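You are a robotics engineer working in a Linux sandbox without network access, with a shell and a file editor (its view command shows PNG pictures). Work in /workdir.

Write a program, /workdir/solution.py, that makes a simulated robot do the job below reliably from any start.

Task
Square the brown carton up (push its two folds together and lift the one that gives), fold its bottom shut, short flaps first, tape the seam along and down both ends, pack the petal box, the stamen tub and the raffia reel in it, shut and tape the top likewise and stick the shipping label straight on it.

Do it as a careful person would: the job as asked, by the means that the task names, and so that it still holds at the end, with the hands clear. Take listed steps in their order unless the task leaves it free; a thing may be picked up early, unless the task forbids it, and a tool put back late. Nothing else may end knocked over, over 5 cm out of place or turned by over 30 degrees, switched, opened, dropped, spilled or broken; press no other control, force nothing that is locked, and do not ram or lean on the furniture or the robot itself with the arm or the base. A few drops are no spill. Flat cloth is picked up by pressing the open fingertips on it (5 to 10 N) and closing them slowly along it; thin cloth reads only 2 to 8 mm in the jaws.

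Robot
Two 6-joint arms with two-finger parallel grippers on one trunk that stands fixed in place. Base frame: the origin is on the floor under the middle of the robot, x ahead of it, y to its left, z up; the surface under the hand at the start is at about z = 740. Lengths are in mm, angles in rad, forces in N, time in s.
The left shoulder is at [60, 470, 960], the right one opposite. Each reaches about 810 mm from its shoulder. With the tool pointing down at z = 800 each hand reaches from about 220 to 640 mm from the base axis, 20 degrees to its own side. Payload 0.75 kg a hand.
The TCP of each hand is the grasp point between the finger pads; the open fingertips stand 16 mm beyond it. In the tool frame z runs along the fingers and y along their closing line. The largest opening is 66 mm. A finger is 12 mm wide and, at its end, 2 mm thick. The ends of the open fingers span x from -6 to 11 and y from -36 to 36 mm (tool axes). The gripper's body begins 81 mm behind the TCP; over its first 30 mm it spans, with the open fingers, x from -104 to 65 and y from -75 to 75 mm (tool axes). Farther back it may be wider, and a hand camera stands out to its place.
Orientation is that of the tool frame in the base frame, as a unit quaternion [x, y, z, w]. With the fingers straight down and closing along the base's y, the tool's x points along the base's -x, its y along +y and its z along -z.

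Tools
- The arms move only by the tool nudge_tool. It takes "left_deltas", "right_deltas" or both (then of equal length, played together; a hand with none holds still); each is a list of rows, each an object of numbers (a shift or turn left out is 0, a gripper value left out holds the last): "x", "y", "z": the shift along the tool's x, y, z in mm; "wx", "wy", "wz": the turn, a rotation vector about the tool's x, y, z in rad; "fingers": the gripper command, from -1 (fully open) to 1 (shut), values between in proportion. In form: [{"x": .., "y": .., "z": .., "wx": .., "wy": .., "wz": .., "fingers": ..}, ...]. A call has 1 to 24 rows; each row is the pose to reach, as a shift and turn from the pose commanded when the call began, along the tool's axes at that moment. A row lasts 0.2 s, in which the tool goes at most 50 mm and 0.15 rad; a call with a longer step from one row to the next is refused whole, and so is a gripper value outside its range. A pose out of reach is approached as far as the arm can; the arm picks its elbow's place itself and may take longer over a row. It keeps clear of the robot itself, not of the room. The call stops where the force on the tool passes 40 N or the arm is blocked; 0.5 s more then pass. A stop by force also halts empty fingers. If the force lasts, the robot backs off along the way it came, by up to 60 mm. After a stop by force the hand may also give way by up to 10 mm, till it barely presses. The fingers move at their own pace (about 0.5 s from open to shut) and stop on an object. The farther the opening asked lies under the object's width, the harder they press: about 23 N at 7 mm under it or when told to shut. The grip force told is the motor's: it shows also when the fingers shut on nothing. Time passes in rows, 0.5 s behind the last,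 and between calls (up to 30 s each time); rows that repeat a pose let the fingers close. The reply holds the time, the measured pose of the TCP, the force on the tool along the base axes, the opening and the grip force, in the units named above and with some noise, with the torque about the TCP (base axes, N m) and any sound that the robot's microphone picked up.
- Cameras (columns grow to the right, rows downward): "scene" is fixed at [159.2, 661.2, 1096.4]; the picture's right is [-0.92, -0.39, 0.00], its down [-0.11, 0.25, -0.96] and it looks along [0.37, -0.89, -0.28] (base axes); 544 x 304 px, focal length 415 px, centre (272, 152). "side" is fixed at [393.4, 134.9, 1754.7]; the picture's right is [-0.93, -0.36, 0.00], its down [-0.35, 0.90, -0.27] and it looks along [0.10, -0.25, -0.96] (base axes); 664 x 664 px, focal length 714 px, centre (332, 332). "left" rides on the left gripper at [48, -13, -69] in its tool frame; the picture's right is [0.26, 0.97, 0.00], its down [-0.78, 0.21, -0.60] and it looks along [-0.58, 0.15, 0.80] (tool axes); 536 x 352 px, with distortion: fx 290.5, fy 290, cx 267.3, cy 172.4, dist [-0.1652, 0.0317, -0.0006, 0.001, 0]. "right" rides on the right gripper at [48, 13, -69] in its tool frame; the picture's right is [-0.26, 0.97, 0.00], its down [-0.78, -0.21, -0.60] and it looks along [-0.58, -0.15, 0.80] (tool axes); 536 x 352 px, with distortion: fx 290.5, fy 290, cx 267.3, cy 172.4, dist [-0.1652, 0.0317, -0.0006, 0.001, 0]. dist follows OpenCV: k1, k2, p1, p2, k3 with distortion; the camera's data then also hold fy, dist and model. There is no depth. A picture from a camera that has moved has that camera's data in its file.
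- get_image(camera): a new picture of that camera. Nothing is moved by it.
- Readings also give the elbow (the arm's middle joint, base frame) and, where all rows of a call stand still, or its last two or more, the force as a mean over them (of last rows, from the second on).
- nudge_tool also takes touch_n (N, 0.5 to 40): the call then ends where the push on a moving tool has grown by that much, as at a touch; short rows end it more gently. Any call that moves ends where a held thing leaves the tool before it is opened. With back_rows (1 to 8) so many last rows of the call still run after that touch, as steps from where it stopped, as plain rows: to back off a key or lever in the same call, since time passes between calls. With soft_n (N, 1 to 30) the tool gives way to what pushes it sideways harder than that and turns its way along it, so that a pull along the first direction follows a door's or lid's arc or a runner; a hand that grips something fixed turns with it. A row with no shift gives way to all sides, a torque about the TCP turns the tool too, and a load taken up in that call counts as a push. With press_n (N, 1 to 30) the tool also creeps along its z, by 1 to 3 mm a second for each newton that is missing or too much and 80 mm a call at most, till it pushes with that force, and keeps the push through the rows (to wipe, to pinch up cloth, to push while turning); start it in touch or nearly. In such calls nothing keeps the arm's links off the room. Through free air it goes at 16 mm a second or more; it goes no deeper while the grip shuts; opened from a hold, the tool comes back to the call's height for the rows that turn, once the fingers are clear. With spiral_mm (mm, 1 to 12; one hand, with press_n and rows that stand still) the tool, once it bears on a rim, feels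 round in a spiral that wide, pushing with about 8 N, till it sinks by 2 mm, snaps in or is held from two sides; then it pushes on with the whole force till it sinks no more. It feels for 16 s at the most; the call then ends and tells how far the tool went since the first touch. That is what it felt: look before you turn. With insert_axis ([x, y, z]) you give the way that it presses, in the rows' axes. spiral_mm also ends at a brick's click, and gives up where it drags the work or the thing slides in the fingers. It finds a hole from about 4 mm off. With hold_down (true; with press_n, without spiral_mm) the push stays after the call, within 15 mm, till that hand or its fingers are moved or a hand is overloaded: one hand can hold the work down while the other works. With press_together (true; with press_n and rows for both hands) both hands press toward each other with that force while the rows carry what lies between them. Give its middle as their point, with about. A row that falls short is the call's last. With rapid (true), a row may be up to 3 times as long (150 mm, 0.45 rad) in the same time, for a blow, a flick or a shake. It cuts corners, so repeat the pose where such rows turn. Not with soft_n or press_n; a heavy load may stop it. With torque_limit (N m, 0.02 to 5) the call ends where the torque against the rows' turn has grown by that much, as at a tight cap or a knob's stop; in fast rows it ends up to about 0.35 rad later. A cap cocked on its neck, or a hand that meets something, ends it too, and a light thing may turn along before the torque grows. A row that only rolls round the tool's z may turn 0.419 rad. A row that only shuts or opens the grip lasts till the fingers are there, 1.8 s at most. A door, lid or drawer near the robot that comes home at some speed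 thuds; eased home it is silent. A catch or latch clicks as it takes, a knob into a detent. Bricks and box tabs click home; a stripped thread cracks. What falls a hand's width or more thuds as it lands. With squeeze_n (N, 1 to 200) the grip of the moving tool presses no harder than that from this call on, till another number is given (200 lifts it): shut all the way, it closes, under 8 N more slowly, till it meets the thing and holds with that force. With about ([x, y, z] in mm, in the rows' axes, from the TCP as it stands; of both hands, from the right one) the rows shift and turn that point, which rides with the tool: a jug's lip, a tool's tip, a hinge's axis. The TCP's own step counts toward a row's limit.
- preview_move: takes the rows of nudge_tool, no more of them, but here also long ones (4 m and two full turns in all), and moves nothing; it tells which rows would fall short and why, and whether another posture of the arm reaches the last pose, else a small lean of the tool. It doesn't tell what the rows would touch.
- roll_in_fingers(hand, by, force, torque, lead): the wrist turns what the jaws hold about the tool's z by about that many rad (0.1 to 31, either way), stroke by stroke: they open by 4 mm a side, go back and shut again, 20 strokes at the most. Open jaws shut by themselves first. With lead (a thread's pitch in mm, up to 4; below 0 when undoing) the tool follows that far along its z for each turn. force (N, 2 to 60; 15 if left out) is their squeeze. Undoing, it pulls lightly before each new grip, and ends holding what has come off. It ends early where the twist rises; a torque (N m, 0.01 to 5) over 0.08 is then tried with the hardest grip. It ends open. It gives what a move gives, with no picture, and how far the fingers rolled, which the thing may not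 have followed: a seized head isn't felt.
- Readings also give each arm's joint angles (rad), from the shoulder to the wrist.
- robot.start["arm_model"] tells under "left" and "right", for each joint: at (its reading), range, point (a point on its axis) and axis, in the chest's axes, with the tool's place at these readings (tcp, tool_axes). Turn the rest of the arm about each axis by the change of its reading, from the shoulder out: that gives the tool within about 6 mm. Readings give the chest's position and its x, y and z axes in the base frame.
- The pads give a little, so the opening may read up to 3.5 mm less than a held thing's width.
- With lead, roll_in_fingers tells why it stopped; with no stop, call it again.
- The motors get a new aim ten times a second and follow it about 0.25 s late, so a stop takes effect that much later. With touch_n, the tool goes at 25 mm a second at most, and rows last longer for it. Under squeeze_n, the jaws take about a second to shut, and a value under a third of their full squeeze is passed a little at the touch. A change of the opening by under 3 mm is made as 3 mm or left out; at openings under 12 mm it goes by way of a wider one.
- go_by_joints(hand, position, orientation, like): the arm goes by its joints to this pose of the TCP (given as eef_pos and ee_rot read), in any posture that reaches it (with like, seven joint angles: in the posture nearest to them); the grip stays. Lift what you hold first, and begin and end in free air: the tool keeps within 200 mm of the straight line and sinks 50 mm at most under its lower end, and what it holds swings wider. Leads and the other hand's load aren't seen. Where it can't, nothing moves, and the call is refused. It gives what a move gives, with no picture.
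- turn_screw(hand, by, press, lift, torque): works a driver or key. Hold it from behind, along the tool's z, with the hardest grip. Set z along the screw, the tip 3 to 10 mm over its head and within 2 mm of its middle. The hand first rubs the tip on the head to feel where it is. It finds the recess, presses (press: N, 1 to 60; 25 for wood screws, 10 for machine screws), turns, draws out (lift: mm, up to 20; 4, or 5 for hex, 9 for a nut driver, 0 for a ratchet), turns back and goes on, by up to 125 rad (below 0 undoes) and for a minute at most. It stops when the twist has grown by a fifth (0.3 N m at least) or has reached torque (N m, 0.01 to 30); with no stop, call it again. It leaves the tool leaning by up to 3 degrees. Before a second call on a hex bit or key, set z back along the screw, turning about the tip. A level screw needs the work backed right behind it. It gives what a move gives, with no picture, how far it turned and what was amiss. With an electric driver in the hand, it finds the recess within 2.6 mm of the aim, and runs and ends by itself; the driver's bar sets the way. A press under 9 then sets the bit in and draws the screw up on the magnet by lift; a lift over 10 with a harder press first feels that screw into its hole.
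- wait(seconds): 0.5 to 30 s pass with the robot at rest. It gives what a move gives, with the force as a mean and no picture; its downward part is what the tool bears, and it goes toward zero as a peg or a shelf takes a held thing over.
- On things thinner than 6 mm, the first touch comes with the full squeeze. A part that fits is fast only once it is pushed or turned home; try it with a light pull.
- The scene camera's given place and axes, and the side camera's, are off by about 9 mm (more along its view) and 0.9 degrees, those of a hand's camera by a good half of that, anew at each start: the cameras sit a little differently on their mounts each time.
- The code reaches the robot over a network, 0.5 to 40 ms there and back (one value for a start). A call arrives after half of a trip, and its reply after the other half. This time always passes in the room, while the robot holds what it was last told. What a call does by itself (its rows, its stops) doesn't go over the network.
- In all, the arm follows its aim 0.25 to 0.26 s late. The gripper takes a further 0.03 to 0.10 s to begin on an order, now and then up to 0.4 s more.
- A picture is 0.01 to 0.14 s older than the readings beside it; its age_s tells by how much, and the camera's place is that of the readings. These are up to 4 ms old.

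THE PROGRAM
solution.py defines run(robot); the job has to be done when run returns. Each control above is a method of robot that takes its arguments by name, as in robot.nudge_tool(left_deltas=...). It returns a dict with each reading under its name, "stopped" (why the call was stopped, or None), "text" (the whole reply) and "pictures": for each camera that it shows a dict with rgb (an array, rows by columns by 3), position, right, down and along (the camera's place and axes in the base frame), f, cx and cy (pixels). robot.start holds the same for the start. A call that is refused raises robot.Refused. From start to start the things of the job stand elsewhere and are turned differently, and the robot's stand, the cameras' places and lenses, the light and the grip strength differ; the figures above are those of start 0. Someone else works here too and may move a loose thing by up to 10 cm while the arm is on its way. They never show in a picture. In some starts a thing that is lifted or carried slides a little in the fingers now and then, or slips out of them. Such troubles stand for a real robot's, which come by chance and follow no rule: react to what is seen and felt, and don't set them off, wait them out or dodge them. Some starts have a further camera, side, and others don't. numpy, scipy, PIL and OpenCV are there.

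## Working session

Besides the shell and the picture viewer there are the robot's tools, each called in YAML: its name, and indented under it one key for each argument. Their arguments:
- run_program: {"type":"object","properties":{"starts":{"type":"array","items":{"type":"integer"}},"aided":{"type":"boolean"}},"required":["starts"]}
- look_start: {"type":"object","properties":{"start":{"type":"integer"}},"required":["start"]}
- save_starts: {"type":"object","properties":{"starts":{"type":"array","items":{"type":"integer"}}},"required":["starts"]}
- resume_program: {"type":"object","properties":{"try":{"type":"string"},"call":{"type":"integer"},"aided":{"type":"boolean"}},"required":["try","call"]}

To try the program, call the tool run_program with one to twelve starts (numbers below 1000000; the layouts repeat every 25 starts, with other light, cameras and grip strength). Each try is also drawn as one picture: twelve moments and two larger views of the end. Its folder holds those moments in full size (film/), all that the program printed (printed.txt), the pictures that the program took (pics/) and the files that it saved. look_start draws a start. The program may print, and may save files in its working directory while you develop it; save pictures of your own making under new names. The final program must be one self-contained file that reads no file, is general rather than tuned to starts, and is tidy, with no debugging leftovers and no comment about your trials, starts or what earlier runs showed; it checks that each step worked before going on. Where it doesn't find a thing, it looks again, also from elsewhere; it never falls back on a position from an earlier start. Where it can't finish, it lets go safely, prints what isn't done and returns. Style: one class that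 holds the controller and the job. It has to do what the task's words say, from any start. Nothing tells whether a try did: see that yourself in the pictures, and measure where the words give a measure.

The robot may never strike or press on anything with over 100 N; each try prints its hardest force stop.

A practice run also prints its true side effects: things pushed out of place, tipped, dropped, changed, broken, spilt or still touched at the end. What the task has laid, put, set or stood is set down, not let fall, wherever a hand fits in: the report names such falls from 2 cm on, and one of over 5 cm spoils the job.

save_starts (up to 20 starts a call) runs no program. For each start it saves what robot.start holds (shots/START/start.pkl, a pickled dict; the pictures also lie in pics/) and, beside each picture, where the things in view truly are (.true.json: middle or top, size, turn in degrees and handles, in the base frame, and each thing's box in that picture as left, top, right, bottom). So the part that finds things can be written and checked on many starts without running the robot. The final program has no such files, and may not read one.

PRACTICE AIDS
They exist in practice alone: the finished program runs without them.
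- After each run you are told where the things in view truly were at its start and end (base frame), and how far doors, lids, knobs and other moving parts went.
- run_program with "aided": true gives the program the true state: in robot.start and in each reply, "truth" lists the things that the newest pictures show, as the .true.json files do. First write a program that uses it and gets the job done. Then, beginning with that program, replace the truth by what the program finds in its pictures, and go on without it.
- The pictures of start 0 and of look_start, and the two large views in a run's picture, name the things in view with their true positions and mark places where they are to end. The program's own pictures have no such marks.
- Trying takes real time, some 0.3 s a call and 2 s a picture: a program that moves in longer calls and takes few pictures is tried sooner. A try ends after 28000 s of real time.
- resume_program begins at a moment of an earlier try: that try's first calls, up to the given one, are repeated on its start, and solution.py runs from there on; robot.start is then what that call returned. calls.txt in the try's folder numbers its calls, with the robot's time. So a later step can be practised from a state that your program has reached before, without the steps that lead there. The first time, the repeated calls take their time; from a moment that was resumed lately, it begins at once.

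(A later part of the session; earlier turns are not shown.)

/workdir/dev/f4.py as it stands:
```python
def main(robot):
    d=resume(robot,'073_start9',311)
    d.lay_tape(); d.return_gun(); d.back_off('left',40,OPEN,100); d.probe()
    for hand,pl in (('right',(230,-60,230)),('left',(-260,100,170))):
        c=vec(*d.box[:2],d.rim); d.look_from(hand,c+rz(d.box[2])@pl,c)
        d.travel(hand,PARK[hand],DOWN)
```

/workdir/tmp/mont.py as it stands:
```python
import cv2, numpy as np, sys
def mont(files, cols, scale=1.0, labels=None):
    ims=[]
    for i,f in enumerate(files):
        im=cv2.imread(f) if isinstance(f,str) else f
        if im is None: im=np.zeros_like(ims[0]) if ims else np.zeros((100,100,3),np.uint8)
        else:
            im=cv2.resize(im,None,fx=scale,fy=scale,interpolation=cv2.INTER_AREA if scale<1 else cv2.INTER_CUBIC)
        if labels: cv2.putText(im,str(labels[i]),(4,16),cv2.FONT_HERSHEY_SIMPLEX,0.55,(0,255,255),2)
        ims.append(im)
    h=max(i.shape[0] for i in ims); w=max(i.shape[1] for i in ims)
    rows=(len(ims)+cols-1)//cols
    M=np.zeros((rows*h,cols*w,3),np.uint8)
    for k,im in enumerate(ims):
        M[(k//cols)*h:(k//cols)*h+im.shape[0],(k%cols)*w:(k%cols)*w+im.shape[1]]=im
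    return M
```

```bash
cd /workdir; cat dev/job/b_core.py
```

```text
# ---------------------------------------------------------------- the controller and the job

# Joint offsets, shoulder shift, camera shift and camera turn: how far each may be off.
ERROR_SPREAD = np.r_[vec(25, 10, 10, 60, 50, 50) * 1e-3, [10.0] * 3, [5.0] * 3, [0.009] * 3]
# Camera places and spins that show those errors best.
SURVEY = {'right': [(420, -210, 1060, 10), (210, -160, 1060, 20), (230, -210, 1100, -80), (500, -500, 1050, -110),
                    (270, -420, 1040, -100), (260, -480, 1020, 90), (350, -30, 1050, -170), (530, -160, 1060, 180)],
          'left': [(220, -20, 1030, -30), (350, -70, 1060, 170), (500, 180, 1030, -110), (220, 60, 1020, 20),
                   (210, 60, 1090, 50), (470, 30, 1050, 60), (540, 140, 1080, 150), (250, 190, 1270, 120)]}
PARK = {'left': vec(300, 330, 1110), 'right': vec(300, -540, 1110)}
USUAL = vec(0, 0, 1, 0, 1, 0)
SEAM, TURNED = -20.0, 65.0
LONG_FLAP, SHORT_FLAP = {'right': 4, 'left': 6}, {1: 5, -1: 7}
# In the frame of the lying tape gun: from the table under its roll, x toward the roller.
GUN_GRIP, ROLLER, ROLLER_RADIUS, GUN_WEIGHT = vec(-92, -27.3, 27), vec(98, -61, 29), 11.5, 4.5
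GUN = [drum(0, 0, 53, 7, 54), block((-198, -37, 16), (-62, -17.5, 46)),
       block((-1, -59, 7), (1, 59, 54)) @ rz(29).T + (65, -17, 0)]
GUN_IN_HAND = frame([-cos(55), 0, -sin(55)], [-sin(55), 0, cos(55)])
BOX_VIEWS = {'left': [vec(-150, 190, 360), vec(10, 320, 270)], 'right': [vec(-140, -130, 370), vec(30, -300, 280)]}


class CartonPacker:
    """Holds the arms' controller, the vision and the steps of the job."""

    def __init__(self, robot):
        self.robot = robot
        self.reading = dict(robot.start)
        self.error = {hand: np.zeros(15) for hand in HANDS}
        self.slack = {hand: np.zeros(6) for hand in HANDS}
        self.push = {hand: np.zeros(3) for hand in HANDS}
        self.grip = {hand: OPEN for hand in HANDS}
        self.table_tone = {hand: vec(-0.07, 0.0) for hand in HANDS}
        self.joints, self.aim, self.command, self.pinch = {}, {}, {}, {}
        self.anchor(*HANDS)

    # ------------------------------------------------------------ moving

    def call(self, name, **arguments):
        reply = getattr(self.robot, name)(**arguments)
        self.reading.update(reply)
        return reply

    def read_joints(self, hand):
        return np.delete(np.asarray(self.reading[hand + '_joint angles'], float), 2)

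    def place_of(self, hand, q):
        p, R = forward(hand, q)
        return p + self.error[hand][6:9], R

    def pose(self, hand):
        """Where the tool truly is."""
        return self.place_of(hand, self.read_joints(hand) + self.error[hand][:6])

    def force(self, hand):
        return np.asarray(self.reading[hand + '_wrist_force'], float)

    def opening(self, hand):
        return self.reading[hand + '_gripper_width']

    def solve(self, hand, p, R, near=None, margin=0.01):
        """The true joint angles for a pose; None if it is out of reach."""
        q = inverse(hand, p - self.error[hand][6:9], R, self.joints[hand] if near is None else near)
        if q is not None:
            read = q - self.error[hand][:6]
            if (read > LOWEST + margin).all() and (read < HIGHEST - margin).all():
                return q
        return None

    def ease(self, hand, poses, near):
        """How far (rad) a way through poses keeps from the joints' limits, a straight wrist and the robot's own body."""
        least, q = np.inf, near
        for (p0, R0, *_), (p1, R1, *_) in zip(poses, poses[1:] or poses):
            for share in np.linspace(0, 1, 6):
                p, R = p0 + share * (p1 - p0), R0 @ rotmat(share * rotvec(R0.T @ R1))
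                before, q = q, self.solve(hand, p, R, q)
                if q is None or (least < np.inf and np.abs(q - before).max() > 1.5):
                    return -1.0
                wrist = p - HAND_LENGTH * R[:, 2]
                least = min(least, (q - LOWEST).min(), (HIGHEST - q).min(), abs(q[4]), q[2] - 0.35,
                            max(wrist[0] - 50, abs(wrist[1]) - 100) / 150)
        return least

    def easiest(self, hand, ways, enough=0.4):
        """The first of several ways that the arm follows with ease, else the best, and the posture to begin it in."""
        best = (0.0, None, None)
        for way in ways:
            for near in (USUAL, USUAL * vec(1, 1, 1, 1, -1, 1) + vec(0, 0, 0, 1, 0, -1), USUAL * vec(1, 1, 1, 1, -1, 1) - vec(0, 0, 0, 1, 0, -1)):
                ease = min(self.ease(hand, way, near), enough)
                if ease > best[0]:
                    best = ease, way, self.solve(hand, *way[0][:2], near)
                if ease == enough:
                    return best[1:]
        if best[1] is None:
            raise RuntimeError(f'a place is out of the {hand} arm\'s reach')
        return best[1:]

    def order(self, hand, q, slack):
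        """The joint command under which the arm comes to rest at the true angles q."""
        asked = q - self.error[hand][:6] + FRICTION_BAND * slack - droop(hand, q, self.push[hand])
        return np.clip(asked, LOWEST + 0.003, HIGHEST - 0.003)

    def anchor(self, *hands):
        """Takes the measured pose of a hand in free air as its aim, which clears any drift."""
        for hand in hands:
            self.joints[hand] = self.read_joints(hand) + self.error[hand][:6]
            self.aim[hand] = self.pose(hand)
            self.command[hand] = forward(hand, self.order(hand, self.joints[hand], self.slack[hand]))

    def travel(self, hand, p, R, near=USUAL):
        """Goes through free air by the joints."""
        q = self.solve(hand, p, R, near)
        if q is None:
            raise RuntimeError(f'a place is out of the {hand} arm\'s reach')
        slack = np.clip((q - self.joints[hand]) / 0.004, -1, 1)
        asked = self.order(hand, q, slack)
        place, axes = forward(hand, asked)
        self.call('go_by_joints', hand=hand, position=place.tolist(), like=np.insert(asked, 2, 0).tolist(),
                  orientation=Rotation.from_matrix(axes).as_quat().tolist())
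        self.joints[hand], self.aim[hand], self.command[hand], self.slack[hand] = q, (p, R), (place, axes), slack

    def stations(self, hand, state, goal, count):
        """The states of one arm, row by row, on its way to a waypoint: joint angles, or (place, axes, grip)."""
        (p0, R0), q0 = state['aim'], state['joints']
        for k in range(1, count + 1):
            if isinstance(goal, np.ndarray):
                q, grip = q0 + (goal - q0) * k / count, state['grip']
                aim = self.place_of(hand, q)
            else:
                p, R, grip = goal
                aim = p0 + (p - p0) * k / count, R0 @ rotmat(rotvec(R0.T @ R) * k / count)
                q = self.solve(hand, *aim, state['joints'])
                if q is None:
                    raise RuntimeError(f'a place is out of the {hand} arm\'s reach')
            slack = np.clip(state['slack'] + (q - state['joints']) / 0.004, -1, 1)
            state = dict(aim=aim, joints=q, slack=slack, grip=grip, command=forward(hand, self.order(hand, q, slack)))
            yield state

    def rows(self, ways, step, turn):
        """Cuts the hands' waypoints, which they pass together, into rows that the robot accepts."""
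        rows = [{hand: {key: getattr(self, key)[hand] for key in ('aim', 'joints', 'slack', 'grip', 'command')} for hand in ways}]
        for index in range(max(map(len, ways.values()))):
            goals, count = {}, 1.0
            for hand, way in ways.items():
                state, goal = rows[-1][hand], way[index] if index < len(way) else ()
                if isinstance(goal, np.ndarray):
                    count = max(count, np.abs(goal - state['joints']).max() / 0.08 * 35 / step)
                else:
                    kept = (*state['aim'], state['grip'])
                    goal = [old if new is None else new for new, old in zip((*goal, None, None, None), kept)]
                    count = max(count, np.linalg.norm(goal[0] - kept[0]) / step,
                                np.degrees(np.linalg.norm(rotvec(kept[1].T @ goal[1]))) / turn)
                goals[hand] = goal
            count = int(np.ceil(count - 1e-9))
            for states in zip(*[self.stations(hand, rows[-1][hand], goals[hand], count) for hand in ways]):
                last, jumps = rows[-1], {}
                for hand, state in zip(ways, states):
                    (p0, R0), (p1, R1) = last[hand]['command'], state['command']
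                    jumps[hand] = p0, R0, p1 - p0, rotvec(R0.T @ R1)
                parts = 1 + int(max(max(np.linalg.norm(d) / 49, np.linalg.norm(w) / 0.148) for _, _, d, w in jumps.values()))
                rows += [{hand: {**state, 'command': (p + d * k / parts, R @ rotmat(w * k / parts))}
                          for (hand, (p, R, d, w)), state in zip(jumps.items(), states)} for k in range(1, parts + 1)]
        return rows[1:]

    def move(self, left=None, right=None, step=35.0, turn=7.0, **options):
        """Moves one or both hands through waypoints; tells whether they got through without a stop."""
        ways = {hand: way if isinstance(way, list) else [way] for hand, way in zip(HANDS, (left, right)) if way is not None}
        rows = self.rows(ways, step, turn)
        for first in range(0, len(rows), 24):
            part, deltas = rows[first:first + 24], {}
            for hand in ways:
                p0, R0 = self.command[hand]
                deltas[hand + '_deltas'] = [
                    dict(zip(('x', 'y', 'z', 'wx', 'wy', 'wz', 'fingers'), map(float, (
                        *(row[hand]['command'][0] - p0) @ R0, *rotvec(R0.T @ row[hand]['command'][1]), row[hand]['grip']))))
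                    for row in part]
            reply = self.call('nudge_tool', **deltas, **options)
            for hand in ways:
                for key, value in part[-1][hand].items():
                    getattr(self, key)[hand] = value
            if reply['stopped'] or 'out of reach' in reply['text']:
                for hand in ways:
                    self.slack[hand] = np.zeros(6)
                self.anchor(*ways)
                return False
        return True

    def set_grip(self, hand, grip):
        if grip != self.grip[hand]:
            self.move(**{hand: [(None, None, grip)] * 3})

    def settle(self, within, **goals):
        """Moves through free air and makes up for what the soft joints fall short by."""
        self.move(**goals, step=10)
        for _ in range(4):
            self.anchor(*goals)
            if all(np.linalg.norm(self.aim[hand][0] - goal[0]) < within for hand, goal in goals.items()):
                return
            self.move(**goals, step=10)

    def back_off(self, hand, distance, grip=None, rise=0.0):
        """Lets go and draws the hand back along its fingers, then up."""
        self.push[hand] = np.zeros(3)
        p, R = self.aim[hand]
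        p = p - distance * R[:, 2]
        self.move(**{hand: [(None, None, grip)] * (0 if grip is None else 3) + [(p, R), (p + rise * UP, R)]}, step=20)
        self.anchor(hand)

    # ------------------------------------------------------------ seeing

    def view(self, hand):
        """A picture of a hand's camera, freed of distortion, as brightness and two colour ratios."""
        picture = self.call('get_image', camera=hand)['pictures'][hand]
        lens = np.array([[picture['f'], 0, picture['cx']], [0, picture['fy'], picture['cy']], [0, 0, 1]])
        ideal = np.array([[FOCAL, 0, CENTRE[0]], [0, FOCAL, CENTRE[1]], [0, 0, 1]])
        grid = cv2.initUndistortRectifyMap(lens, np.asarray(picture['dist']), None, ideal, CANVAS, cv2.CV_32FC1)
        rgb = cv2.remap(cv2.GaussianBlur(picture['rgb'].astype(np.float32), (0, 0), 0.7), *grid, cv2.INTER_LINEAR)
        free = np.ones(CANVAS[::-1], np.float32)
        for wedge in FINGERS:
            cv2.fillPoly(free, [np.array(wedge, np.int32)], 0)
        free = free[:, ::int(-MIRROR[hand])] * (cv2.remap(np.ones(picture['rgb'].shape[:2], np.float32), *grid, cv2.INTER_LINEAR) > 0.99)
        light, logs = rgb.mean(2), np.log(rgb + 4)
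        q = self.read_joints(hand)
        p, R = forward(hand, q)
        axes = np.column_stack([picture['right'], picture['down'], picture['along']])
        return dict(hand=hand, joints=q, mount=((picture['position'] - p) @ R, R.T @ axes), light=light,
                    tone=logs[..., ::2] - logs[..., 1:2], free=free, clear=free * (light > 30))

    def camera(self, view, error=None):
        """The true place and axes of the camera that took a view."""
        error = self.error[view['hand']] if error is None else error
        p, R = forward(view['hand'], view['joints'] + error[:6])
        return p + error[6:9] + R @ (view['mount'][0] + error[9:12]), R @ view['mount'][1] @ rotmat(error[12:15])

    def aim_camera(self, hand, place, target, spin):
        """The tool pose that has the camera at a place with the target in the gap between the fingers."""
        R = frame(target - place, [-sin(spin), cos(spin), 0]) @ rx(-10) @ CAMERA_AXES[hand].T
        return place - R @ CAMERA_PLACE[hand], R

    def look_from(self, hand, place, target):
        """Takes a view from a place, with the hand spun as little as its reach allows."""
        for spin in sorted(range(-90, 91, 15), key=abs):
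            pose = self.aim_camera(hand, place, target, heading(place - SHOULDER[hand]) + spin)
            if self.solve(hand, *pose, USUAL, 0.1) is not None:
                break
        self.set_grip(hand, OPEN)
        self.travel(hand, *pose)
        self.call('wait', seconds=0.5)
        return self.view(hand)

    def learn_table_tone(self, views):
        """Takes the table's colour as the reference for a camera, which cancels its colour cast."""
        hand, tones = views[0]['hand'], []
        pixels = np.mgrid[:CANVAS[0]:4, :CANVAS[1]:4].T
        for view in views:
            x, y, _ = np.moveaxis(unproject(self.camera(view), pixels, TABLE), -1, 0)
            tone, light = view['tone'][::4, ::4], view['light'][::4, ::4]
            tones.append(tone[(view['free'][::4, ::4] > 0) & (light > 45) & (light < 140) & (x > 380) & (x < 680)
                              & (y > -650) & (y < 400) & (np.abs(tone - (-0.07, 0)).max(2) < 0.18)])
        self.table_tone[hand] = np.median(np.concatenate(tones), 0)

    def shows(self, view, colour):
        """Per pixel, from 0 to 1, how much it has the colour of a thing."""
        red, blue = np.moveaxis(view['tone'] - self.table_tone[view['hand']], -1, 0)
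        if colour == 'card':
            share = np.minimum((red - blue) / 0.66, -blue / 0.3)
        elif colour == 'gun':
            share = red - blue - 0.35
        return np.clip(share, 0, 1).astype(np.float32)

    def fit(self, views, colour, scene, guess, spread, reaches):
        """Fits the outline of a model to the views; `scene(x)` gives its solids and the cameras.

        Returns the parameters, their uncertainty, and how many outline points lie on an edge and how many don't.
        """
        guess, spread, size = np.asarray(guess, float), np.asarray(spread, float), len(guess)
        maps, x = [self.shows(view, colour) for view in views], np.zeros(size)
        for reach in reaches:
            solids, cameras = scene(guess + x * spread)
            sights, misses, in_view = [], [], 0
            for view, camera, inside in zip(views, cameras, maps):
                marks = outline(camera, solids)
                if len(marks):
                    pixels = locate(camera, solids, marks)
                    offsets = find_edges(inside, view['clear'], pixels, marks[:, 3:], reach)
                    in_view += np.sum(sample(view['clear'], (pixels + 4 * marks[:, 3:])[:, None]) > 0.99)
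                    marks = marks[np.isfinite(offsets)]
                    misses += list(offsets[np.isfinite(offsets)])
                sights.append(marks)

            def across(at):
                solids, cameras = scene(guess + at * spread)
                return np.concatenate([(locate(camera, solids, marks) * marks[:, 3:]).sum(1) for camera, marks in zip(cameras, sights)])

            here, misses, change = across(x), np.array(misses), np.zeros(size)
            slope = np.column_stack([(across(x + 0.01 * e) - here) / 0.01 for e in np.eye(size)])
            for scale in (0.6, 0.4, 0.3, 0.2, 0.2):
                weight = 0.5 / (1 + ((misses - slope @ change) / max(scale * reach, 0.8)) ** 2) ** 2 / max(reach / 6, 1)
                normal = slope.T * weight @ slope + np.eye(size)
                change = np.linalg.solve(normal, slope.T * weight @ misses - x)
            x = x + change
        hits = int(np.sum(np.abs(misses - slope @ change) < 2.5))
        return guess + x * spread, np.sqrt(np.diag(np.linalg.inv(normal))) * spread, hits, max(in_view - hits, 0)

    def measure(self, views, colour, model, guess, spread):
        """Slides and turns a model till it covers the colour best, then fits its outline; None if it doesn't match."""
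        cameras = [self.camera(view) for view in views]
        evidence = [((2 * self.shows(view, colour) - 1) * view['clear'])[::4, ::4] for view in views]

        def cover(x):
            solids = model(x)
            return sum(seen[silhouette(camera, solids)].sum() for seen, camera in zip(evidence, cameras))

        x, strides = np.asarray(guess, float), np.diag(spread)[:3]
        for scale in (1.5, 0.7, 0.3):
            for _ in range(8):
                x, before = max([x, *(x + scale * strides), *(x - scale * strides)], key=cover), x
                if x is before:
                    break
        x, doubt, hits, misses = self.fit(views, colour, lambda at: (model(at), cameras), x, spread, (25, 18, 12, 8, 5, 4))
        log('  seen', colour, x, doubt, hits, misses)
        return x if hits > 0.6 * misses and hits > 15 else None

    def plan_view(self, views, colour, height, cell=5.0):
        """The views laid onto a level plane: a grid of places, and the colour's share there (nan where unseen)."""
        grid = np.stack([*np.meshgrid(np.arange(150, 800, cell), np.arange(-750, 600, cell), indexing='ij')], -1)
        points = np.concatenate([grid, np.full_like(grid[..., :1], height)], -1)
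        total, count = 0, 0
        for view in views:
            pixels = project(self.camera(view), points)
            seen = sample(view['clear'], pixels) > 0.99
            total, count = total + seen * sample(self.shows(view, colour), pixels), count + seen
        return grid, np.where(count > 0, total / np.maximum(count, 1), np.nan)

    def spot_flat_carton(self, views):
        """The rough place and turn of the flat carton: the card-coloured oblong with table all round it."""
        grid, share = self.plan_view(views, 'card', TABLE + 10)
        evidence, best = np.nan_to_num(2 * share - 1).astype(np.float32), (-np.inf,)
        local = (np.mgrid[:121, :121].transpose(1, 2, 0) - 60) * 5.0
        for yaw in range(-45, 46, 5):
            beyond = (np.abs(local @ rz(yaw)[:2, :2]) - (HINGE[0] + FLAP, (LENGTH + WIDTH) / 2)).max(2)
            score = cv2.filter2D(evidence, -1, ((beyond < 0) - 1.0 * (beyond > 0) * (beyond < 35)).astype(np.float32),
                                 borderType=cv2.BORDER_CONSTANT)
            score[grid[..., 0] < 330] = -np.inf
            if score.max() > best[0]:
                best = score.max(), grid.reshape(-1, 2)[score.argmax()], yaw
        return np.r_[best[1] + rz(best[2])[:2, 1] * WIDTH / 2, best[2]]

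    def calibrate(self):
        """Finds the flat carton and, from many views of it, each arm's joint offsets and camera mount."""
        self.travel('left', PARK['left'], DOWN)
        views = []
        for place in (vec(250, -150, 1200), vec(250, -350, 1200)):
            self.travel('right', *self.aim_camera('right', place, vec(480, place[1], TABLE), 0))
            views.append(self.view('right'))
        self.learn_table_tone(views)
        rough = self.spot_flat_carton(views)
        middle, _ = lying_pose(*rough, 2)
        for hand, stations in SURVEY.items():
            for *place, spin in stations:
                pose = self.aim_camera(hand, vec(*place), middle, spin)
                if self.solve(hand, *pose, USUAL, 0.05) is not None:
                    self.travel(hand, *pose)
                    self.call('wait', seconds=0.5)
                    views.append(self.view(hand))
            self.travel(hand, PARK[hand], DOWN)
            self.learn_table_tone([view for view in views if view['hand'] == hand])
        return self.learn_errors(views, rough)

    def learn_errors(self, views, rough):
        def scene(x):
            errors = dict(zip(HANDS, (x[:15], x[15:30])))
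            return lying_solids((*x[30:], 2)), [self.camera(view, errors[view['hand']]) for view in views]

        x, doubt, hits, misses = self.fit(views, 'card', scene, np.r_[np.zeros(30), rough], np.r_[ERROR_SPREAD, ERROR_SPREAD, 50, 50, 10],
                                          (50, 50, 35, 25, 16, 10, 6, 4, 3, 3))
        self.error = dict(zip(HANDS, (x[:15], x[15:30])))
        self.anchor(*HANDS)
        self.lying = np.r_[x[30:], 2.0]
        return x, doubt, hits, misses
```

```bash
cd /workdir; cat dev/job/c_square.py dev/job/d_stand.py
```

```text
    # ------------------------------------------------------------ squaring the carton up

    def fold_pose(self, hand, place, yaw, lean, across):
        """Shut fingers with the back of one finger's end at a place, leaning toward the carton and along its fold."""
        push, ahead = MIRROR[hand] * rz(yaw)[:, 1], rz(yaw)[:, 0]
        z = unit(push * np.tan(np.radians(lean)) + ahead * np.tan(np.radians(across)) - UP)
        R = frame(z, np.cross(rz(yaw)[:, 1], z))
        return *by_tip(place + UP * 6 * abs(R[2, 0]) - 2 * push, R), SHUT

    def square(self):
        """Pushes the two folds together and lifts them, well past square, as the creases spring back."""
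        x, y, yaw, _ = self.lying
        left = rz(yaw)[:, 1]
        fold = vec(x, y, TABLE) + left * LENGTH / 2
        across = next(a for a in range(0, 50, 5) if all(
            self.solve('left', *self.fold_pose('left', fold + UP * z - 15 * left, yaw, 30, a)[:2], USUAL, 0.1) is not None for z in (0, 190)))

        def hands(front, end, back=0.0, rise=0.0):
            """The poses that hold the folds while the long wall stands at `front` degrees and the short one at `end`."""
            opened = min((front + end - 2) / 70, 1.0)
            ramps = 30 + 8 * opened, 24 + 11 * opened
            heights = LENGTH * sin(front) + 2.7 - 6 * min(front / 20, 1), WIDTH * sin(end) + 3 - 7 * opened
            runs = 0, LENGTH * cos(front) + WIDTH * cos(end)
            return {hand: self.fold_pose(hand, fold - left * run - MIRROR[hand] * left * (CARD * sin(angle) + back) + UP * (height + rise),
                                         yaw, ramp, across * (hand == 'left'))
                    for hand, ramp, height, run, angle in zip(HANDS, ramps, heights, runs, (front, end))}

        def squeeze(force):
            self.push = {hand: MIRROR[hand] * left * force for hand in HANDS}

        for hand, pose in hands(0, 2, 12, 170).items():
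            self.travel(hand, *pose[:2])
        self.move(**hands(0, 2, 12, 40))
        for rise in (0, -1, 1, 0):
            self.move(**hands(0, 2, 10, 8), step=10)
            self.settle(0.8, **hands(0, 2, 3, rise))
            force, spans = 0.0, []
            for end in (2, 2, 2, 2, 4, 6, 8, 11, 14, 18, 22):
                felt = (self.force('left') - self.force('right')) @ left / 2
                force = np.clip(force + min(0.7 * (26 - 1.4 * max(end - 11, 0) - felt), 10), 0, 35)
                squeeze(force)
                self.move(**hands(0, end, 0, rise), step=5)
                spans.append(np.linalg.norm(np.subtract(*[p + 16 * R[:, 2] for p, R in map(self.pose, HANDS)])))
            log(np.array(spans))
            if spans[-1] < spans[3] - 3:
                break
            self.move(**hands(0, 4), step=8)
            squeeze(0)
            self.move(**hands(0, 2, 10, 2), step=8)
            self.anchor(*HANDS)
        else:
            raise RuntimeError('the carton does not open')
        for front, end, force in ((4, 24, 8), (12, 28, 5), (22, 34, 3), (30, 40, 2), (37, 48, 2), (43, 57, 2), (49, 63, 2), (54, 70, 2), (62, 80, 3)):
            squeeze(force)
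            self.move(**hands(front, end), step=12)
        squeeze(0)
        for front, end in ((50, 68), (40, 58), (30, 50), (15, 61), (4, 70)):
            self.move(**hands(front, end), step=15)
        self.move(**hands(1, 74, 25), step=10)
        self.move(**hands(1, 74, 50, 130))
        self.anchor(*HANDS)

    def probe(self):
        pass

    # ------------------------------------------------------------ standing the tube on its top flaps

    def find_tube(self):
        """Measures the squared tube as it lies."""
        x, y, yaw, _ = self.lying
        middle, _ = lying_pose(x, y, yaw, 70)
        views = [self.look_from('left', vec(280, middle[1] / 2 + 190, 1130), middle),
                 self.look_from('right', vec(270, middle[1] - 80, 1200), middle)]

        self.lying = self.measure(views, 'card', lying_solids, (x, y, yaw, 70), (30, 30, 10, 15))

    def ways_up(self):
        """Ways to take the tube by its upper bottom flap and swing it, bottom up, to where `self.box` is."""
        x, y, yaw, corner = self.lying
        start = vec(x, y, TABLE + CARD) + rz(yaw) @ vec(-HINGE[0], -WIDTH * cos(corner), WIDTH * sin(corner) + CARD / 2)
        end = self.on_box(self.hinge('right'), DOWN)[0]
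        for first, slant, early in itertools.product((15, 25, 35), (20, 10, 30, 0, -8, -15, -22), (0, 0.25)):
            in_flap = frame([cos(slant), sin(slant), 0], [sin(slant), -cos(slant), 0])

            def held(moved, rise, turned, pitch):
                turn = rz(yaw + turned * (self.box[2] - 90 - yaw)) @ ry(pitch)
                return start + moved * (end - start) + rise * UP + turn @ vec(-50, 0, 0), turn @ in_flap

            p, R = held(0, 0, 0, 0)[0], held(0, 0, 0, first)[1]
            before = p - 68 * held(0, 0, 0, 0.6 * first)[1][:, 2]
            yield [(before + 120 * UP, R), (before, R, OPEN), (p, R), (p + 2.4 * first * UP, R)] + [
                held(*station) for station in ((0.1 + early, 110, early / 2, 42), (0.3 + early, 110, 0.2 + early, 58),
                                               (0.7 + early, 80, 0.6 + early, 75), (1, 45, 1, 91), (1, 30, 1, 91))]

    def stand_up(self):
        """Stands the tube bottom up; the right hand keeps hold of its flap."""
        self.rim = TABLE + FLAP + 2 * HINGE[0]
        self.box = vec(405, np.clip(self.lying[1], -190, -150), TURNED, 74, 0, 0, 0, 0)
        way, posture = self.easiest('right', self.ways_up())
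        self.travel('left', PARK['left'], DOWN)
        self.travel('right', *way[0], posture)
        self.settle(2, right=way[1])
        self.move(right=way[2], step=12)
        (p, R), rise = way[2], way[3][0] - way[2][0]
        slack = 50 * np.tan(np.arcsin(-R[2, 2]))
        self.set_grip('right', jaws(CARD + slack + 4))
        self.move(right=[(p + share * rise, R, jaws(CARD + (1 - share) * slack)) for share in (0.15, 0.4)], step=5)
        self.set_grip('right', SHUT)
        self.probe()
        self.move(right=way[3:], step=18, turn=5)
        self.anchor('right')
        self.probe()
        self.lower('right', 40)
        self.probe()

    def lower(self, hand, most, stride=4.0):
        """Lowers a hand till what it holds rests on something; tells whether it does."""
        p, R = self.aim[hand]
        lags = []
        for depth in np.arange(stride, most + stride, stride):
            self.move(**{hand: (p - depth * UP, R)})
            lags.append(self.pose(hand)[0][2] - self.aim[hand][0][2])
            if lags[-1] > min(lags) + 3.5:
                break
        log('  lags', np.array(lags))
        self.move(**{hand: (self.aim[hand][0] + (lags[-1] - min(lags) - 1) * UP, R)})
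        self.anchor(hand)
        return lags[-1] > min(lags) + 3.5

    def box_solids(self, box):
        """The standing carton; `box` holds its place, turn and corner, and the flaps to the right, far, left and near."""
        below = np.full(4, 0.0 if self.rim > TABLE + FLAP + HINGE[0] else 90.0)
        return vec(*box[:2], self.rim - HINGE[0]) + carton_plates(box[3], np.r_[box[4:], below]) @ rz(box[2]).T

    def find_box(self, *hands):
        """Measures the standing carton and its upper flaps."""
        middle = vec(*self.box[:2], self.rim - 30)
        views = [self.look_from(hand, middle + place, middle) for hand in hands for place in BOX_VIEWS[hand]]
        self.box = self.measure(views, 'card', self.box_solids, self.box, (25, 25, 8, 10, 12, 12, 12, 12))

    def note_pinch(self, hand):
        """Works out from the measured carton where a hand holds its long flap."""
        p, R = self.aim[hand]
        origin, turn, _ = self.on_box(self.hinge(hand), rx(-MIRROR[hand] * self.box[LONG_FLAP[hand]]))
        self.pinch[hand] = (p - origin) @ turn, turn.T @ R
        log('  pinch', self.pinch[hand][0], np.degrees(rotvec(self.pinch[hand][1] @ DOWN.T)))

    def carry_box(self, hand, x, y, yaw):
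        """Carries the carton by the long flap that a hand holds."""
        start, way = self.box[:3].copy(), []
        for share in np.linspace(0, 1, 7):
            self.box[:3] = start + share * (vec(x, y, yaw) - start)
            p, R, _ = self.flap_pinch(hand, self.box[LONG_FLAP[hand]])
            way.append((p + 22 * UP, R))
        self.move(**{hand: way}, step=15, turn=5)
        self.anchor(hand)
        self.lower(hand, 30)
```

```bash
cd /workdir; cat dev/job/e_close.py; cat dev/wrap.py; cat dev/b.sh dev/mock.py dev/v.py
```

```text
    # ------------------------------------------------------------ folding an end shut

    def on_box(self, place, R, grip=None):
        """A waypoint given in the carton's frame: from the middle of its rim, x along the seam."""
        turn = rz(self.box[2])
        return vec(*self.box[:2], self.rim) + turn @ place, turn @ R, grip

    def bear(self, hand, force):
        """Has the hand's next moves exert a force, given in the carton's frame."""
        self.push[hand] = rz(self.box[2]) @ force

    def hinge(self, hand):
        """The middle of the hinge of the long flap on a hand's side."""
        return -MIRROR[hand] * vec(WIDTH * cos(self.box[3]), WIDTH * sin(self.box[3]) + CARD, 0) / 2

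    def square_frame(self, hand):
        """Sets the carton's frame to where it will be once it has come square behind the wall that a hand holds."""
        before = self.hinge(hand)
        self.box[3] = 90
        self.box[:2] += (rz(self.box[2]) @ (before - self.hinge(hand)))[:2]

    def flap_pinch(self, hand, angle, back=0.0, grip=None):
        """The pose that holds the long flap on a hand's side while it is folded in by an angle."""
        turn, (place, R) = rx(-MIRROR[hand] * angle), self.pinch[hand]
        return self.on_box(self.hinge(hand) + turn @ (place - back * R[:, 2]), turn @ R, grip)

    def take_flap(self, hand, along, height, R):
        """Pinches the long flap on a hand's side."""
        self.pinch[hand] = vec(along, 0, height), R
        angle = self.box[LONG_FLAP[hand]]
        p, R, _ = self.flap_pinch(hand, angle, 65)
        self.travel(hand, p + (self.rim + 190 - p[2]) * UP, R)
        self.settle(2, **{hand: (p, R, jaws(44))})
        self.move(**{hand: self.flap_pinch(hand, angle)}, step=12)
        self.set_grip(hand, SHUT)

    def splay(self, left, right):
        """Bends the long flaps, which both hands hold, so far out that they come to rest at these angles."""
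        for angles in ((left / 0.58 - 10, right / 0.58 - 10), (left, right)):
            self.move(**{hand: self.flap_pinch(hand, angle) for hand, angle in zip(HANDS, angles)}, step=10, turn=5)
        self.box[[LONG_FLAP['left'], LONG_FLAP['right']]] = left, right

    def on_short_flap(self, end, angle, across, R, gap=3.0):
        """Shut fingers on the far (1) or near (-1) short flap; they follow its arc and then go straight down.

        Returns the waypoint and the force that it takes.
        """
        inward, radius = vec(-end * cos(angle), 0, -sin(angle)), min(68, 58 / max(sin(angle), 0.1))
        place = vec(end * (END - radius * sin(angle)), across, radius * cos(angle) - CARD) - (gap + CARD / 2) * inward
        return self.on_box(*by_tip(place, R), SHUT), (1 + max(angle, 0) / 25) * inward

    def press_short_flap(self, hand, end, last, stance):
        """Folds a short flap in with a fingertip; `stance(angle)` tells where across it and with what axes.

        The other hand holds its long flap aside till the short one is past, and then against it, which squares the carton.
        """
        start, other = self.box[SHORT_FLAP[end]], OTHER[hand]

        def guide(angle):
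            self.box[LONG_FLAP[other]] = np.interp(angle, (20, 40), (-5, 3))
            return {other: self.flap_pinch(other, self.box[LONG_FLAP[other]])}

        self.move(**guide(start), step=6)
        (p, R, _), _ = self.on_short_flap(end, start, *stance(start), 30)
        self.travel(hand, p + (self.rim + 170 - p[2]) * UP, R)
        self.settle(2, **{hand: (p, R, SHUT)})
        for angle in np.linspace(last, start + 8, int((last - start) / 15) + 1)[::-1]:
            waypoint, force = self.on_short_flap(end, angle, *stance(angle))
            self.bear(hand, force)
            self.move(**{hand: waypoint}, **guide(angle), step=8)
            self.probe()

    def crease(self, end, across, R):
        """The left hand folds a short flap well in, so that it stays half down."""
        self.press_short_flap('left', end, 102, lambda angle: (across, R))
        self.push['left'] = np.zeros(3)
        way = [self.on_short_flap(end, angle, across, R, gap)[0] for angle, gap in ((75, 3), (50, 3), (35, 15))]
        p, R, _ = way[-1]
        self.move(left=way + [(p - 70 * R[:, 2] + 70 * UP, R)], step=20)
        self.anchor('left')
        self.box[SHORT_FLAP[end]] = 48

    def hold_far_flap(self):
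        """The right hand draws the far short flap over and keeps it down."""
        def stance(angle):
            share = np.clip((angle - 10) / 50, 0, 1)
            return 18 * share - 30, tool(90, 30 - 25 * share)

        self.press_short_flap('right', 1, 96, stance)

    def astride(self, y, z, roll, finger, opening=66.0):
        """The left hand astride its long flap from the near end, by its inner (-1) or outer (1) fingertip."""
        R = tool(-5, 63, roll)
        place = vec(-74, y, z) + (finger + 1) / 2 * opening * R[0, 1] * vec(1, 0, 0)
        return self.on_box(*by_tip(place, R, finger * (opening / 2 + 1)), jaws(opening))

    def fold_left_flap(self):
        """The left hand's inner finger keeps the near flap down till the outer one has leaned the long flap over it."""
        self.set_grip('left', OPEN)
        for station, force in (((40, 56, 0, -1), (0, 0)), ((36, 25, 0, -1), (0, 3)), ((33, 1, 0, -1), (0, 5)), ((32, -2, 35, -1), (2, 5)),
                               ((26, -2, 62, -1), (4, 6)), ((42, 44, 45, 1), (5, 5)), ((31, 26, 20, 1), (4, 6)),
                               ((30, 10, -4, 1), (1, 9)), ((30, 6, -12, 1), (0, 12))):
            self.bear('left', -vec(0, *force))
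            self.move(left=self.astride(*station), step=8, turn=5)
            self.probe()
        self.bear('left', -16 * UP)
        self.move(left=[self.astride(30, 6, -12, 1, opening) for opening in (55, 44, 33, 22, 11, 0)]
                  + [self.astride(28, 6, 3, -1, opening) for opening in (0, 11, 22, 33, 44, 55, 66, 66)]
                  + [self.astride(32, 6, -20, -1)], turn=5)
        self.probe()
        self.back_off('right', 0, None, 150)

    def fold_right_flap(self):
        """The right hand pushes its long flap over, against the left hand's outer finger behind the other wall."""
        R = tool(90, 40)

        def at(angle, gap=3.0):
            return self.on_box(*by_tip(vec(-42, -SIDE, 0) + rx(-angle) @ vec(0, -CARD / 2 - gap, 68 - angle / 10), R), SHUT)

        start = self.box[LONG_FLAP['right']]
        p, axes, _ = at(start, 25)
        self.move(right=(p + (self.rim + 150 - p[2]) * UP, axes))
        self.settle(2, right=at(start, 25))
        for angle, force in ((15, 2), (40, 3), (65, 6), (82, 9), (90, 13)):
            self.bear('right', force * vec(0, cos(angle), -sin(angle)))
            self.move(right=at(angle), step=8)
            self.probe()

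    def span_seam(self):
        """The left hand opens across the seam and holds both long flaps down."""
        self.bear('left', -14 * UP)
        self.move(left=[self.astride(28, 6, 4, -1, opening) for opening in (66, 55, 44, 33, 22, 11, 0, 0)]
                  + [self.astride(30, 6, -8, 1, opening) for opening in (0, 11, 22, 33, 44, 56, 56)], turn=5)
        self.probe()
        self.bear('left', -24 * UP)
        self.move(left=self.astride(29, 6, 0, 1, 56), turn=4)
        self.back_off('right', 0, None, 150)
        self.box[4:] = 90

    def prepare_bottom(self):
        """Creases the short flap at the blunt corner, which keeps the tube square from then on."""
        self.find_box('left')
        self.note_pinch('right')
        self.square_frame('right')
        self.crease(1, -66, tool(230, 58))
        self.box[3] = 80
        self.find_box('left')
        self.note_pinch('right')
        self.probe()
        self.carry_box('right', *self.work, SEAM)
        self.find_box('left')
        self.note_pinch('right')
        self.probe()

    def fold_shut(self):
        """Folds the short flaps and then the long ones; the left hand ends holding the seam down."""
        self.square_frame('right')
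        self.crease(-1, -58, tool(-35, 48))
        self.find_box('left')
        self.probe()
        self.take_flap('left', -88, 62, tool(0, 62))
        self.box[LONG_FLAP['right']] = -3
        self.back_off('right', 70, jaws(30), 60)
        self.square_frame('left')
        self.hold_far_flap()
        self.fold_left_flap()
        self.fold_right_flap()
        self.span_seam()
        self.probe()


# ======================================================== dev wrapper (not in the final program)
import pickle, builtins, traceback, os, time
np.set_printoptions(precision=1, suppress=True, linewidth=170)
def log(*a):
    with open('out.txt','a') as f: builtins.print(*a,file=f)
def I(v): return ','.join(str(int(round(x))) for x in np.ravel(v))
class Dev(CartonPacker):
    verbose=False
    def __init__(s,robot):
        s.n=0; s.truth={}; s.note(robot.start); CartonPacker.__init__(s,robot)
    def note(s,r):
        for t in r.get('truth',[]): s.truth[t['name']]=t; t['n']=s.n
    def save(s):
        d={k:v for k,v in s.__dict__.items() if k not in('robot','reading')}; d['reading']={k:v for k,v in s.reading.items() if k!='pictures'}
        pickle.dump(d,open(f'state{s.n}.pkl','wb'))
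    def call(s,name,**kw):
        r=CartonPacker.call(s,name,**kw); s.n+=1; s.note(r)
        extra=[l for l in r['text'].split('\n') if l and not l.startswith(('left_','right_','chest','time_s','stops so far','taken')) and 'allow a turn' not in l]
        if extra: log('  TEXT',s.n,[l[:150] for l in extra])
        return r
    def show(s,hands=HANDS,more=''):
        o=f'[{s.n}]'
        for h in hands:
            p,R=s.pose(h); o+=f" {h[0]} p={I(p)} e={I(p-s.aim[h][0])} F={I(s.force(h))}"+(f" w={s.opening(h):.1f}" if s.reading[h+'_gripper_force']>1 and s.opening(h)>0.5 else '')
        log(o,more)
    def move(s,left=None,right=None,**kw):
        ok=CartonPacker.move(s,left,right,**kw); s.save()
        if s.verbose or not ok: s.show([h for h,w in zip(HANDS,(left,right)) if w is not None])
        return ok
    def travel(s,*a,**k):
        CartonPacker.travel(s,*a,**k); s.save()
    def view(s,hand):
        v=CartonPacker.view(s,hand); v['n']=s.n; s.save()
        pickle.dump(dict(reading=s.reading,error=s.error,tone=s.table_tone,truth=s.truth),open(f'view{s.n}.pkl','wb'))
        return v
    def look(s,cam,name=None):
        pic=s.call('get_image',camera=cam)['pictures'][cam]; s.save()
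        if name: cv2.imwrite(f'{name}.png',pic['rgb'][:,:,::-1])
    def angles(s):
        T={k[13:]:t for k,t in s.truth.items() if k.startswith('brown carton') and t.get('n',0)>=s.n-2}
        g=lambda n:(f"{T[n]['now']:.0f}" if n in T else '?')
        w=[T[k]['now'] if k!='back wall' else 180-T[k]['now'] for k in('left wall','right wall','back wall') if k in T]
        t=T.get('')
        return ' '.join(['w',I(w[:1]),'B',*[g(k+' bottom flap') for k in ('front','back','left','right')],'T',*[g(k+' top flap') for k in ('front','back','left','right')],f"({I(t['centre'])} {t['yaw']:.0f} {t['tilt']})" if t else ''])
def resume(robot,run,n):
    import glob
    d=Dev.__new__(Dev); d.__dict__.update(pickle.load(open(glob.glob(f'/workdir/runs/{run}*/state{n}.pkl')[0],'rb'))); d.robot=robot
    return d
def run(robot):
    try: main(robot)
    except Exception as e: log('TRACE',repr(e),*[f'\n   {f.name}: {f.line[:110]}' for f in traceback.extract_tb(e.__traceback__)[1:] if f.name not in('move','rows','stations','call','travel')][-4:])
def _probe(s,name=None,cam='side'):
    s.look(cam if cam in s.cams else 'scene',name or f'p{s.n}'); s.show(HANDS,s.angles())
Dev.probe=_probe; Dev.cams=('scene','side')
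def true_gun(s):
    t=s.truth['red tape gun']; return vec(*(vec(*t['centre'][:2])+rz(t['yaw'])[:2,:2]@(44,14.7)-s.offset),t['yaw'])
def _gun(s):
    t=s.truth['red tape gun']; p,R=s.pose('right'); o=np.r_[s.offset,0]
    h=(vec(*t['handles'][0])-o-p)@R@GUN_IN_HAND; v=(vec(*t['centre'])-t['handles'][0])@R@GUN_IN_HAND
    tw=heading(v)-np.degrees(np.arctan2(18,94)); pv=np.degrees(np.arctan2(-v[2],v[0])); rol=h+ry(pv)@rz(tw)@vec(236,-31,0)
    w=(p+R@GUN_IN_HAND@rol-vec(*s.box[:2],s.rim))@rz(s.box[2])
    return f"t={s.reading['time_s']:.0f} gun h={I(h-vec(-46,-5.4,2))} tw={tw:.0f} pv={pv:.0f} roller={I(w)}"+('' if t.get('n',0)>=s.n-1 else ' STALE')
def _gprobe(s,cam='side'):
    s.look(cam,f'p{s.n}'); s.show(HANDS,_gun(s)+' '+s.angles().split('T')[1])
Dev.gprobe=_gprobe; Dev.offset=vec(-2.2,-2.8)
#!/bin/bash
cd /workdir; cat dev/job/[a-y]_*.py dev/wrap.py "$@" > solution.py
"""kinematic dry run of solution.py: mock.py run call"""
import sys,os,pickle,glob,runpy,traceback,numpy as np
G=runpy.run_path('/workdir/solution.py'); globals().update({k:G[k] for k in('forward','inverse','droop','HANDS','rotmat','Rotation','vec')})
class Mock:
    class Refused(Exception): pass
    def __init__(s,st):
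        s.r=dict(st['reading']); s.start=s.r; s.cmd=dict(st['command'])
        s.q={h:np.delete(np.array(s.r[h+'_joint angles']),2) for h in HANDS}
    def reply(s):
        r=dict(s.r); r.update(stopped=None,text='',pictures={})
        for h in HANDS:
            q=inverse(h,*s.cmd[h],s.q[h])
            if q is not None: s.q[h]=q+droop(h,q,np.zeros(3))
            r[h+'_joint angles']=np.insert(s.q[h],2,0).tolist()
        return r
    def nudge_tool(s,**kw):
        for h in HANDS:
            p,R=s.cmd[h]
            for o in kw.get(h+'_deltas') or []:
                s.cmd[h]=(p+R@vec(*[o.get(k,0) for k in 'xyz']),R@rotmat([o.get(k,0) for k in('wx','wy','wz')]))
                q=inverse(h,*s.cmd[h],s.q[h]); s.q[h]=s.q[h] if q is None else q
        return s.reply()
    def go_by_joints(s,hand,position,orientation,like=None):
        s.cmd[hand]=(vec(*position),Rotation.from_quat(orientation).as_matrix()); s.q[hand]=np.delete(vec(*like),2); return s.reply()
    def wait(s,seconds): return s.reply()
    def get_image(s,camera):
        p=dict(pickle.load(open('/workdir/shots/9/start.pkl','rb'))['pictures'][camera]); return dict(text='',stopped=None,pictures={camera:p})
st=pickle.load(open(glob.glob(f'/workdir/runs/{sys.argv[1]}*/state{sys.argv[2]}.pkl')[0],'rb'))
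G['Dev'].fit=lambda s,v,c,sc,g,sp,r:(np.asarray(g,float),np.zeros(len(g)),999,0)
G['Dev'].measure=lambda s,v,c,m,g,sp,*a,**k:np.asarray(g,float)
os.makedirs('/tmp/mock',exist_ok=True); os.chdir('/tmp/mock'); open('out.txt','w').close()
G['run'](Mock(st)); o=open('out.txt').read()
print(o if os.environ.get('V') else o[o.index('TRACE'):] if 'TRACE' in o else 'mock ok')
#!/usr/bin/env python3
"""v.py [run] pattern cols scale : montage of saved pictures of the last run"""
import sys,glob,os,re; sys.path.insert(0,'/workdir/tmp')
from mont import *
a=sys.argv[1:]
run=a.pop(0) if a[0].startswith('runs/') else sorted(glob.glob('/workdir/runs/*'),key=os.path.getmtime)[-1]
fs=[]
for pat in a[0].split(','):
    fs+=sorted(glob.glob(f'{run}/{pat}.png'),key=lambda f:[int(x) if x.isdigit() else x for x in re.split(r'(\d+)',f)])
g=float(a[3]) if len(a)>3 else 0.75
ims=[(255*(cv2.imread(f)/255.)**g).astype(np.uint8) for f in fs]
ims=[cv2.resize(i,None,fx=352/i.shape[0],fy=352/i.shape[0],interpolation=cv2.INTER_AREA) if i.shape[0]>400 and len(set(j.shape for j in ims))>1 else i for i in ims]
cv2.imwrite('/workdir/tmp/a.png',mont(ims,int(a[1]),float(a[2]),[os.path.basename(f)[:-4] for f in fs]))
print(run,len(fs))

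if os.path.exists(run+'/out.txt') and not os.environ.get('Q'): print(open(run+'/out.txt').read())
```

```bash
cd /workdir; sed -i 's/(230,-60,230)/(170,-160,170)/' dev/f4.py; dev/b.sh dev/f4.py; python3 dev/mock.py 073_start9 311
```

```text
mock ok
```

resume_program:
  try: "073_start9"
  call: 311
  aided: true

```text
start 9: the program ran to its end; ended at 379 s after 46 calls; force stops 0; side effects: none; picture: runs/074_start9/film.png
truly, at the start (base frame, mm): brown carton middle [433.0, -36.0, 742.0], turned -104.0 degrees; petal box middle [319.0, 286.0, 760.0], turned -106.0 degrees; brown carton inside top [390.0, -25.0, 828.0], turned -104.0 degrees; stamen tub middle [453.0, 343.0, 769.0], turned -90.0 degrees; raffia reel middle [442.0, 235.0, 765.0], turned -84.0 degrees; shipping label middle [560.0, 308.0, 815.0], turned -118.0 degrees; brown carton left bottom flap middle [354.0, 19.0, 749.0], turned to 0.0 degrees (shut 90.0, open 0.0); brown carton front bottom flap middle [342.0, -14.0, 742.0], turned to 0.0 degrees (shut 90.0, open 0.0); brown carton left wall middle [441.0, -2.0, 749.0], turned to 2.0 degrees (shut 90.0, open 0.0); brown carton back bottom flap middle [302.0, -179.0, 752.0], turned to 0.0 degrees (shut 90.0, open 0.0); brown carton back wall middle [393.0, -201.0, 752.0], turned to 178.0 degrees (shut 90.0, open 0.0); brown carton left top flap middle [529.0, -23.0, 749.0], turned to 0.0 degrees (shut 90.0, open 0.0); brown carton front top flap middle [524.0, -58.0, 742.0], turned to 0.0 degrees (shut 90.0, open 0.0); brown carton back top flap middle [484.0, -223.0, 752.0], turned to 0.0 degrees (shut 90.0, open 0.0); label feeder middle [583.0, 296.0, 777.0], turned -118.0 degrees; carton leaflet middle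 [776.0, -47.0, 873.0], turned -77.0 degrees
truly, at the end (base frame, mm): brown carton middle [448.0, -68.0, 876.0], turned 163.0 degrees; petal box middle [319.0, 286.0, 760.0], turned -106.0 degrees; brown carton inside top [422.0, -151.0, 921.0], turned 163.0 degrees; stamen tub middle [453.0, 343.0, 769.0], turned -90.0 degrees; raffia reel middle [442.0, 235.0, 765.0], turned -84.0 degrees; shipping label middle [560.0, 308.0, 815.0], turned -118.0 degrees; brown carton back wall middle [390.0, -232.0, 876.0], turned to 92.2 degrees (shut 90.0, open 0.0); brown carton back bottom flap middle [403.0, -190.0, 928.0], turned to 89.5 degrees (shut 90.0, open 0.0); label feeder middle [583.0, 296.0, 777.0], turned -118.0 degrees; red tape gun middle [558.0, -496.0, 769.0], turned 4.0 degrees
truly, parts that move: brown carton left bottom flap turns from 90 (shut) to 0 (open) degrees: 0 at the start, 0 to 90 on the way, 89.9 at the end; brown carton front bottom flap turns from 90 (shut) to 0 (open) degrees: 0 at the start, 0 to 90.3 on the way, 90.2 at the end; brown carton left wall turns from 90 (shut) to 0 (open) degrees: 2 at the start, 2 to 87.8 on the way, 87.8 at the end; brown carton back bottom flap turns from 90 (shut) to 0 (open) degrees: 0 at the start, -5.8 to 90.3 on the way, 89.5 at the end; brown carton back wall turns from 90 (shut) to 0 (open) degrees: 178 at the start, 92.2 to 178 on the way, 92.2 at the end; brown carton left top flap turns from 90 (shut) to 0 (open) degrees: 0 at the start, -0.2 to 0 on the way, -0.2 at the end; brown carton front top flap turns from 90 (shut) to 0 (open) degrees: 0 at the start, -3.5 to 0.4 on the way, -0.4 at the end; brown carton back top flap turns from 90 (shut) to 0 (open) degrees: 0 at the start, 0 to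 2.2 on the way, 1.8 at the end
```

```bash
cd /workdir; python3 dev/v.py 'p*' 4 0.6; ls runs/074_start9/pics | tail -5
```

```text
/workdir/runs/074_start9 11
[316] l p=340,-127,944 e=1,0,4 F=0,0,21 r p=541,-179,1067 e=7,-6,-7 F=15,4,-4 w=21.8 t=316 gun h=13,5,9 tw=1 pv=1 roller=138,-10,-65  -1 ? ? 0 (448,-68,876 163 90)
[318] l p=340,-127,944 e=1,0,4 F=0,1,20 r p=512,-165,1147 e=2,1,-8 F=11,5,-1 w=21.8 t=319 gun h=13,5,12 tw=1 pv=2 roller=126,-1,18  -1 ? ? 0 (448,-68,876 163 90)
  TEXT 319 ['heard: rip']
[320] l p=340,-127,943 e=1,0,2 F=-1,0,20 r p=441,-145,1132 e=2,-2,5 F=7,4,4 w=24.1 t=322 gun h=14,0,10 tw=10 pv=1 roller=94,-6,13  -0 ? ? 0 (448,-67,876 163 90)
[327] l p=430,-79,946 e=2,-1,2 F=6,-6,16 r p=439,-145,1133 e=0,-2,7 F=4,2,2 w=24.1 t=331 gun h=16,0,9 tw=11 pv=1 roller=94,-6,13  -0 ? ? 0 (448,-67,876 163 90)
  TEXT 331 ['heard: snap, rip, rip, rip']
[332] l p=429,-79,946 e=1,-1,2 F=2,-2,17 r p=200,-66,1097 e=1,1,8 F=2,-6,-1 w=22.0 t=342 gun h=17,3,10 tw=2 pv=1 roller=-97,-2,12  0 ? ? 0 (449,-67,876 163 90)
  TEXT 333 ['heard: rip']
[334] l p=429,-79,946 e=1,-1,2 F=1,-2,16 r p=198,-65,1088 e=-1,2,11 F=-2,8,4 w=22.3 t=345 gun h=15,2,10 tw=5 pv=-0 roller=-91,-4,14  0 ? ? 0 (449,-67,876 163 90)
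  TEXT 335 ['heard: rip']
[336] l p=429,-79,945 e=0,-1,1 F=2,-2,16 r p=199,-63,1046 e=1,3,17 F=-2,2,11 w=26.4 t=347 gun h=16,-3,8 tw=16 pv=-1 roller=-57,-1,14  -4 ? ? 0 (447,-72,876 163 90)
  TEXT 337 ['heard: rip']
[338] l p=429,-79,945 e=0,-1,1 F=1,-2,16 r p=139,-47,1138 e=0,0,-1 F=1,1,-10 w=22.6 t=350 gun h=19,8,12 tw=-8 pv=-1 roller=-199,-18,25  -0 ? ? 0 (448,-68,876 163 90)
  TEXT 339 ['heard: snap']
[344] l p=428,-79,946 e=0,-1,2 F=1,0,16 r p=502,-510,859 e=-1,0,2 F=1,0,-1 w=22.6 t=361 gun h=20,7,5 tw=-8 pv=-1 roller=386,-290,-140  -0 ? ? 0 (448,-68,876 163 90)
[346] l p=428,-79,945 e=0,-1,1 F=0,0,16 r p=502,-513,770 e=-1,-3,1 F=3,-1,0 w=22.0 t=364 gun h=16,6,-7 tw=-4 pv=-21 roller=393,-276,-154  -0 ? ? 0 (448,-68,876 163 90)
[349] l p=428,-48,1065 e=0,0,0 F=-6,5,-4 r p=504,-511,889 e=1,0,1 F=1,-1,-5 w 88 B 90 90 90 90 T -0 ? ? 0 (448,-68,876 163 90)

398_side.png
401_right.json
401_right.png
405_left.json
405_left.png
```

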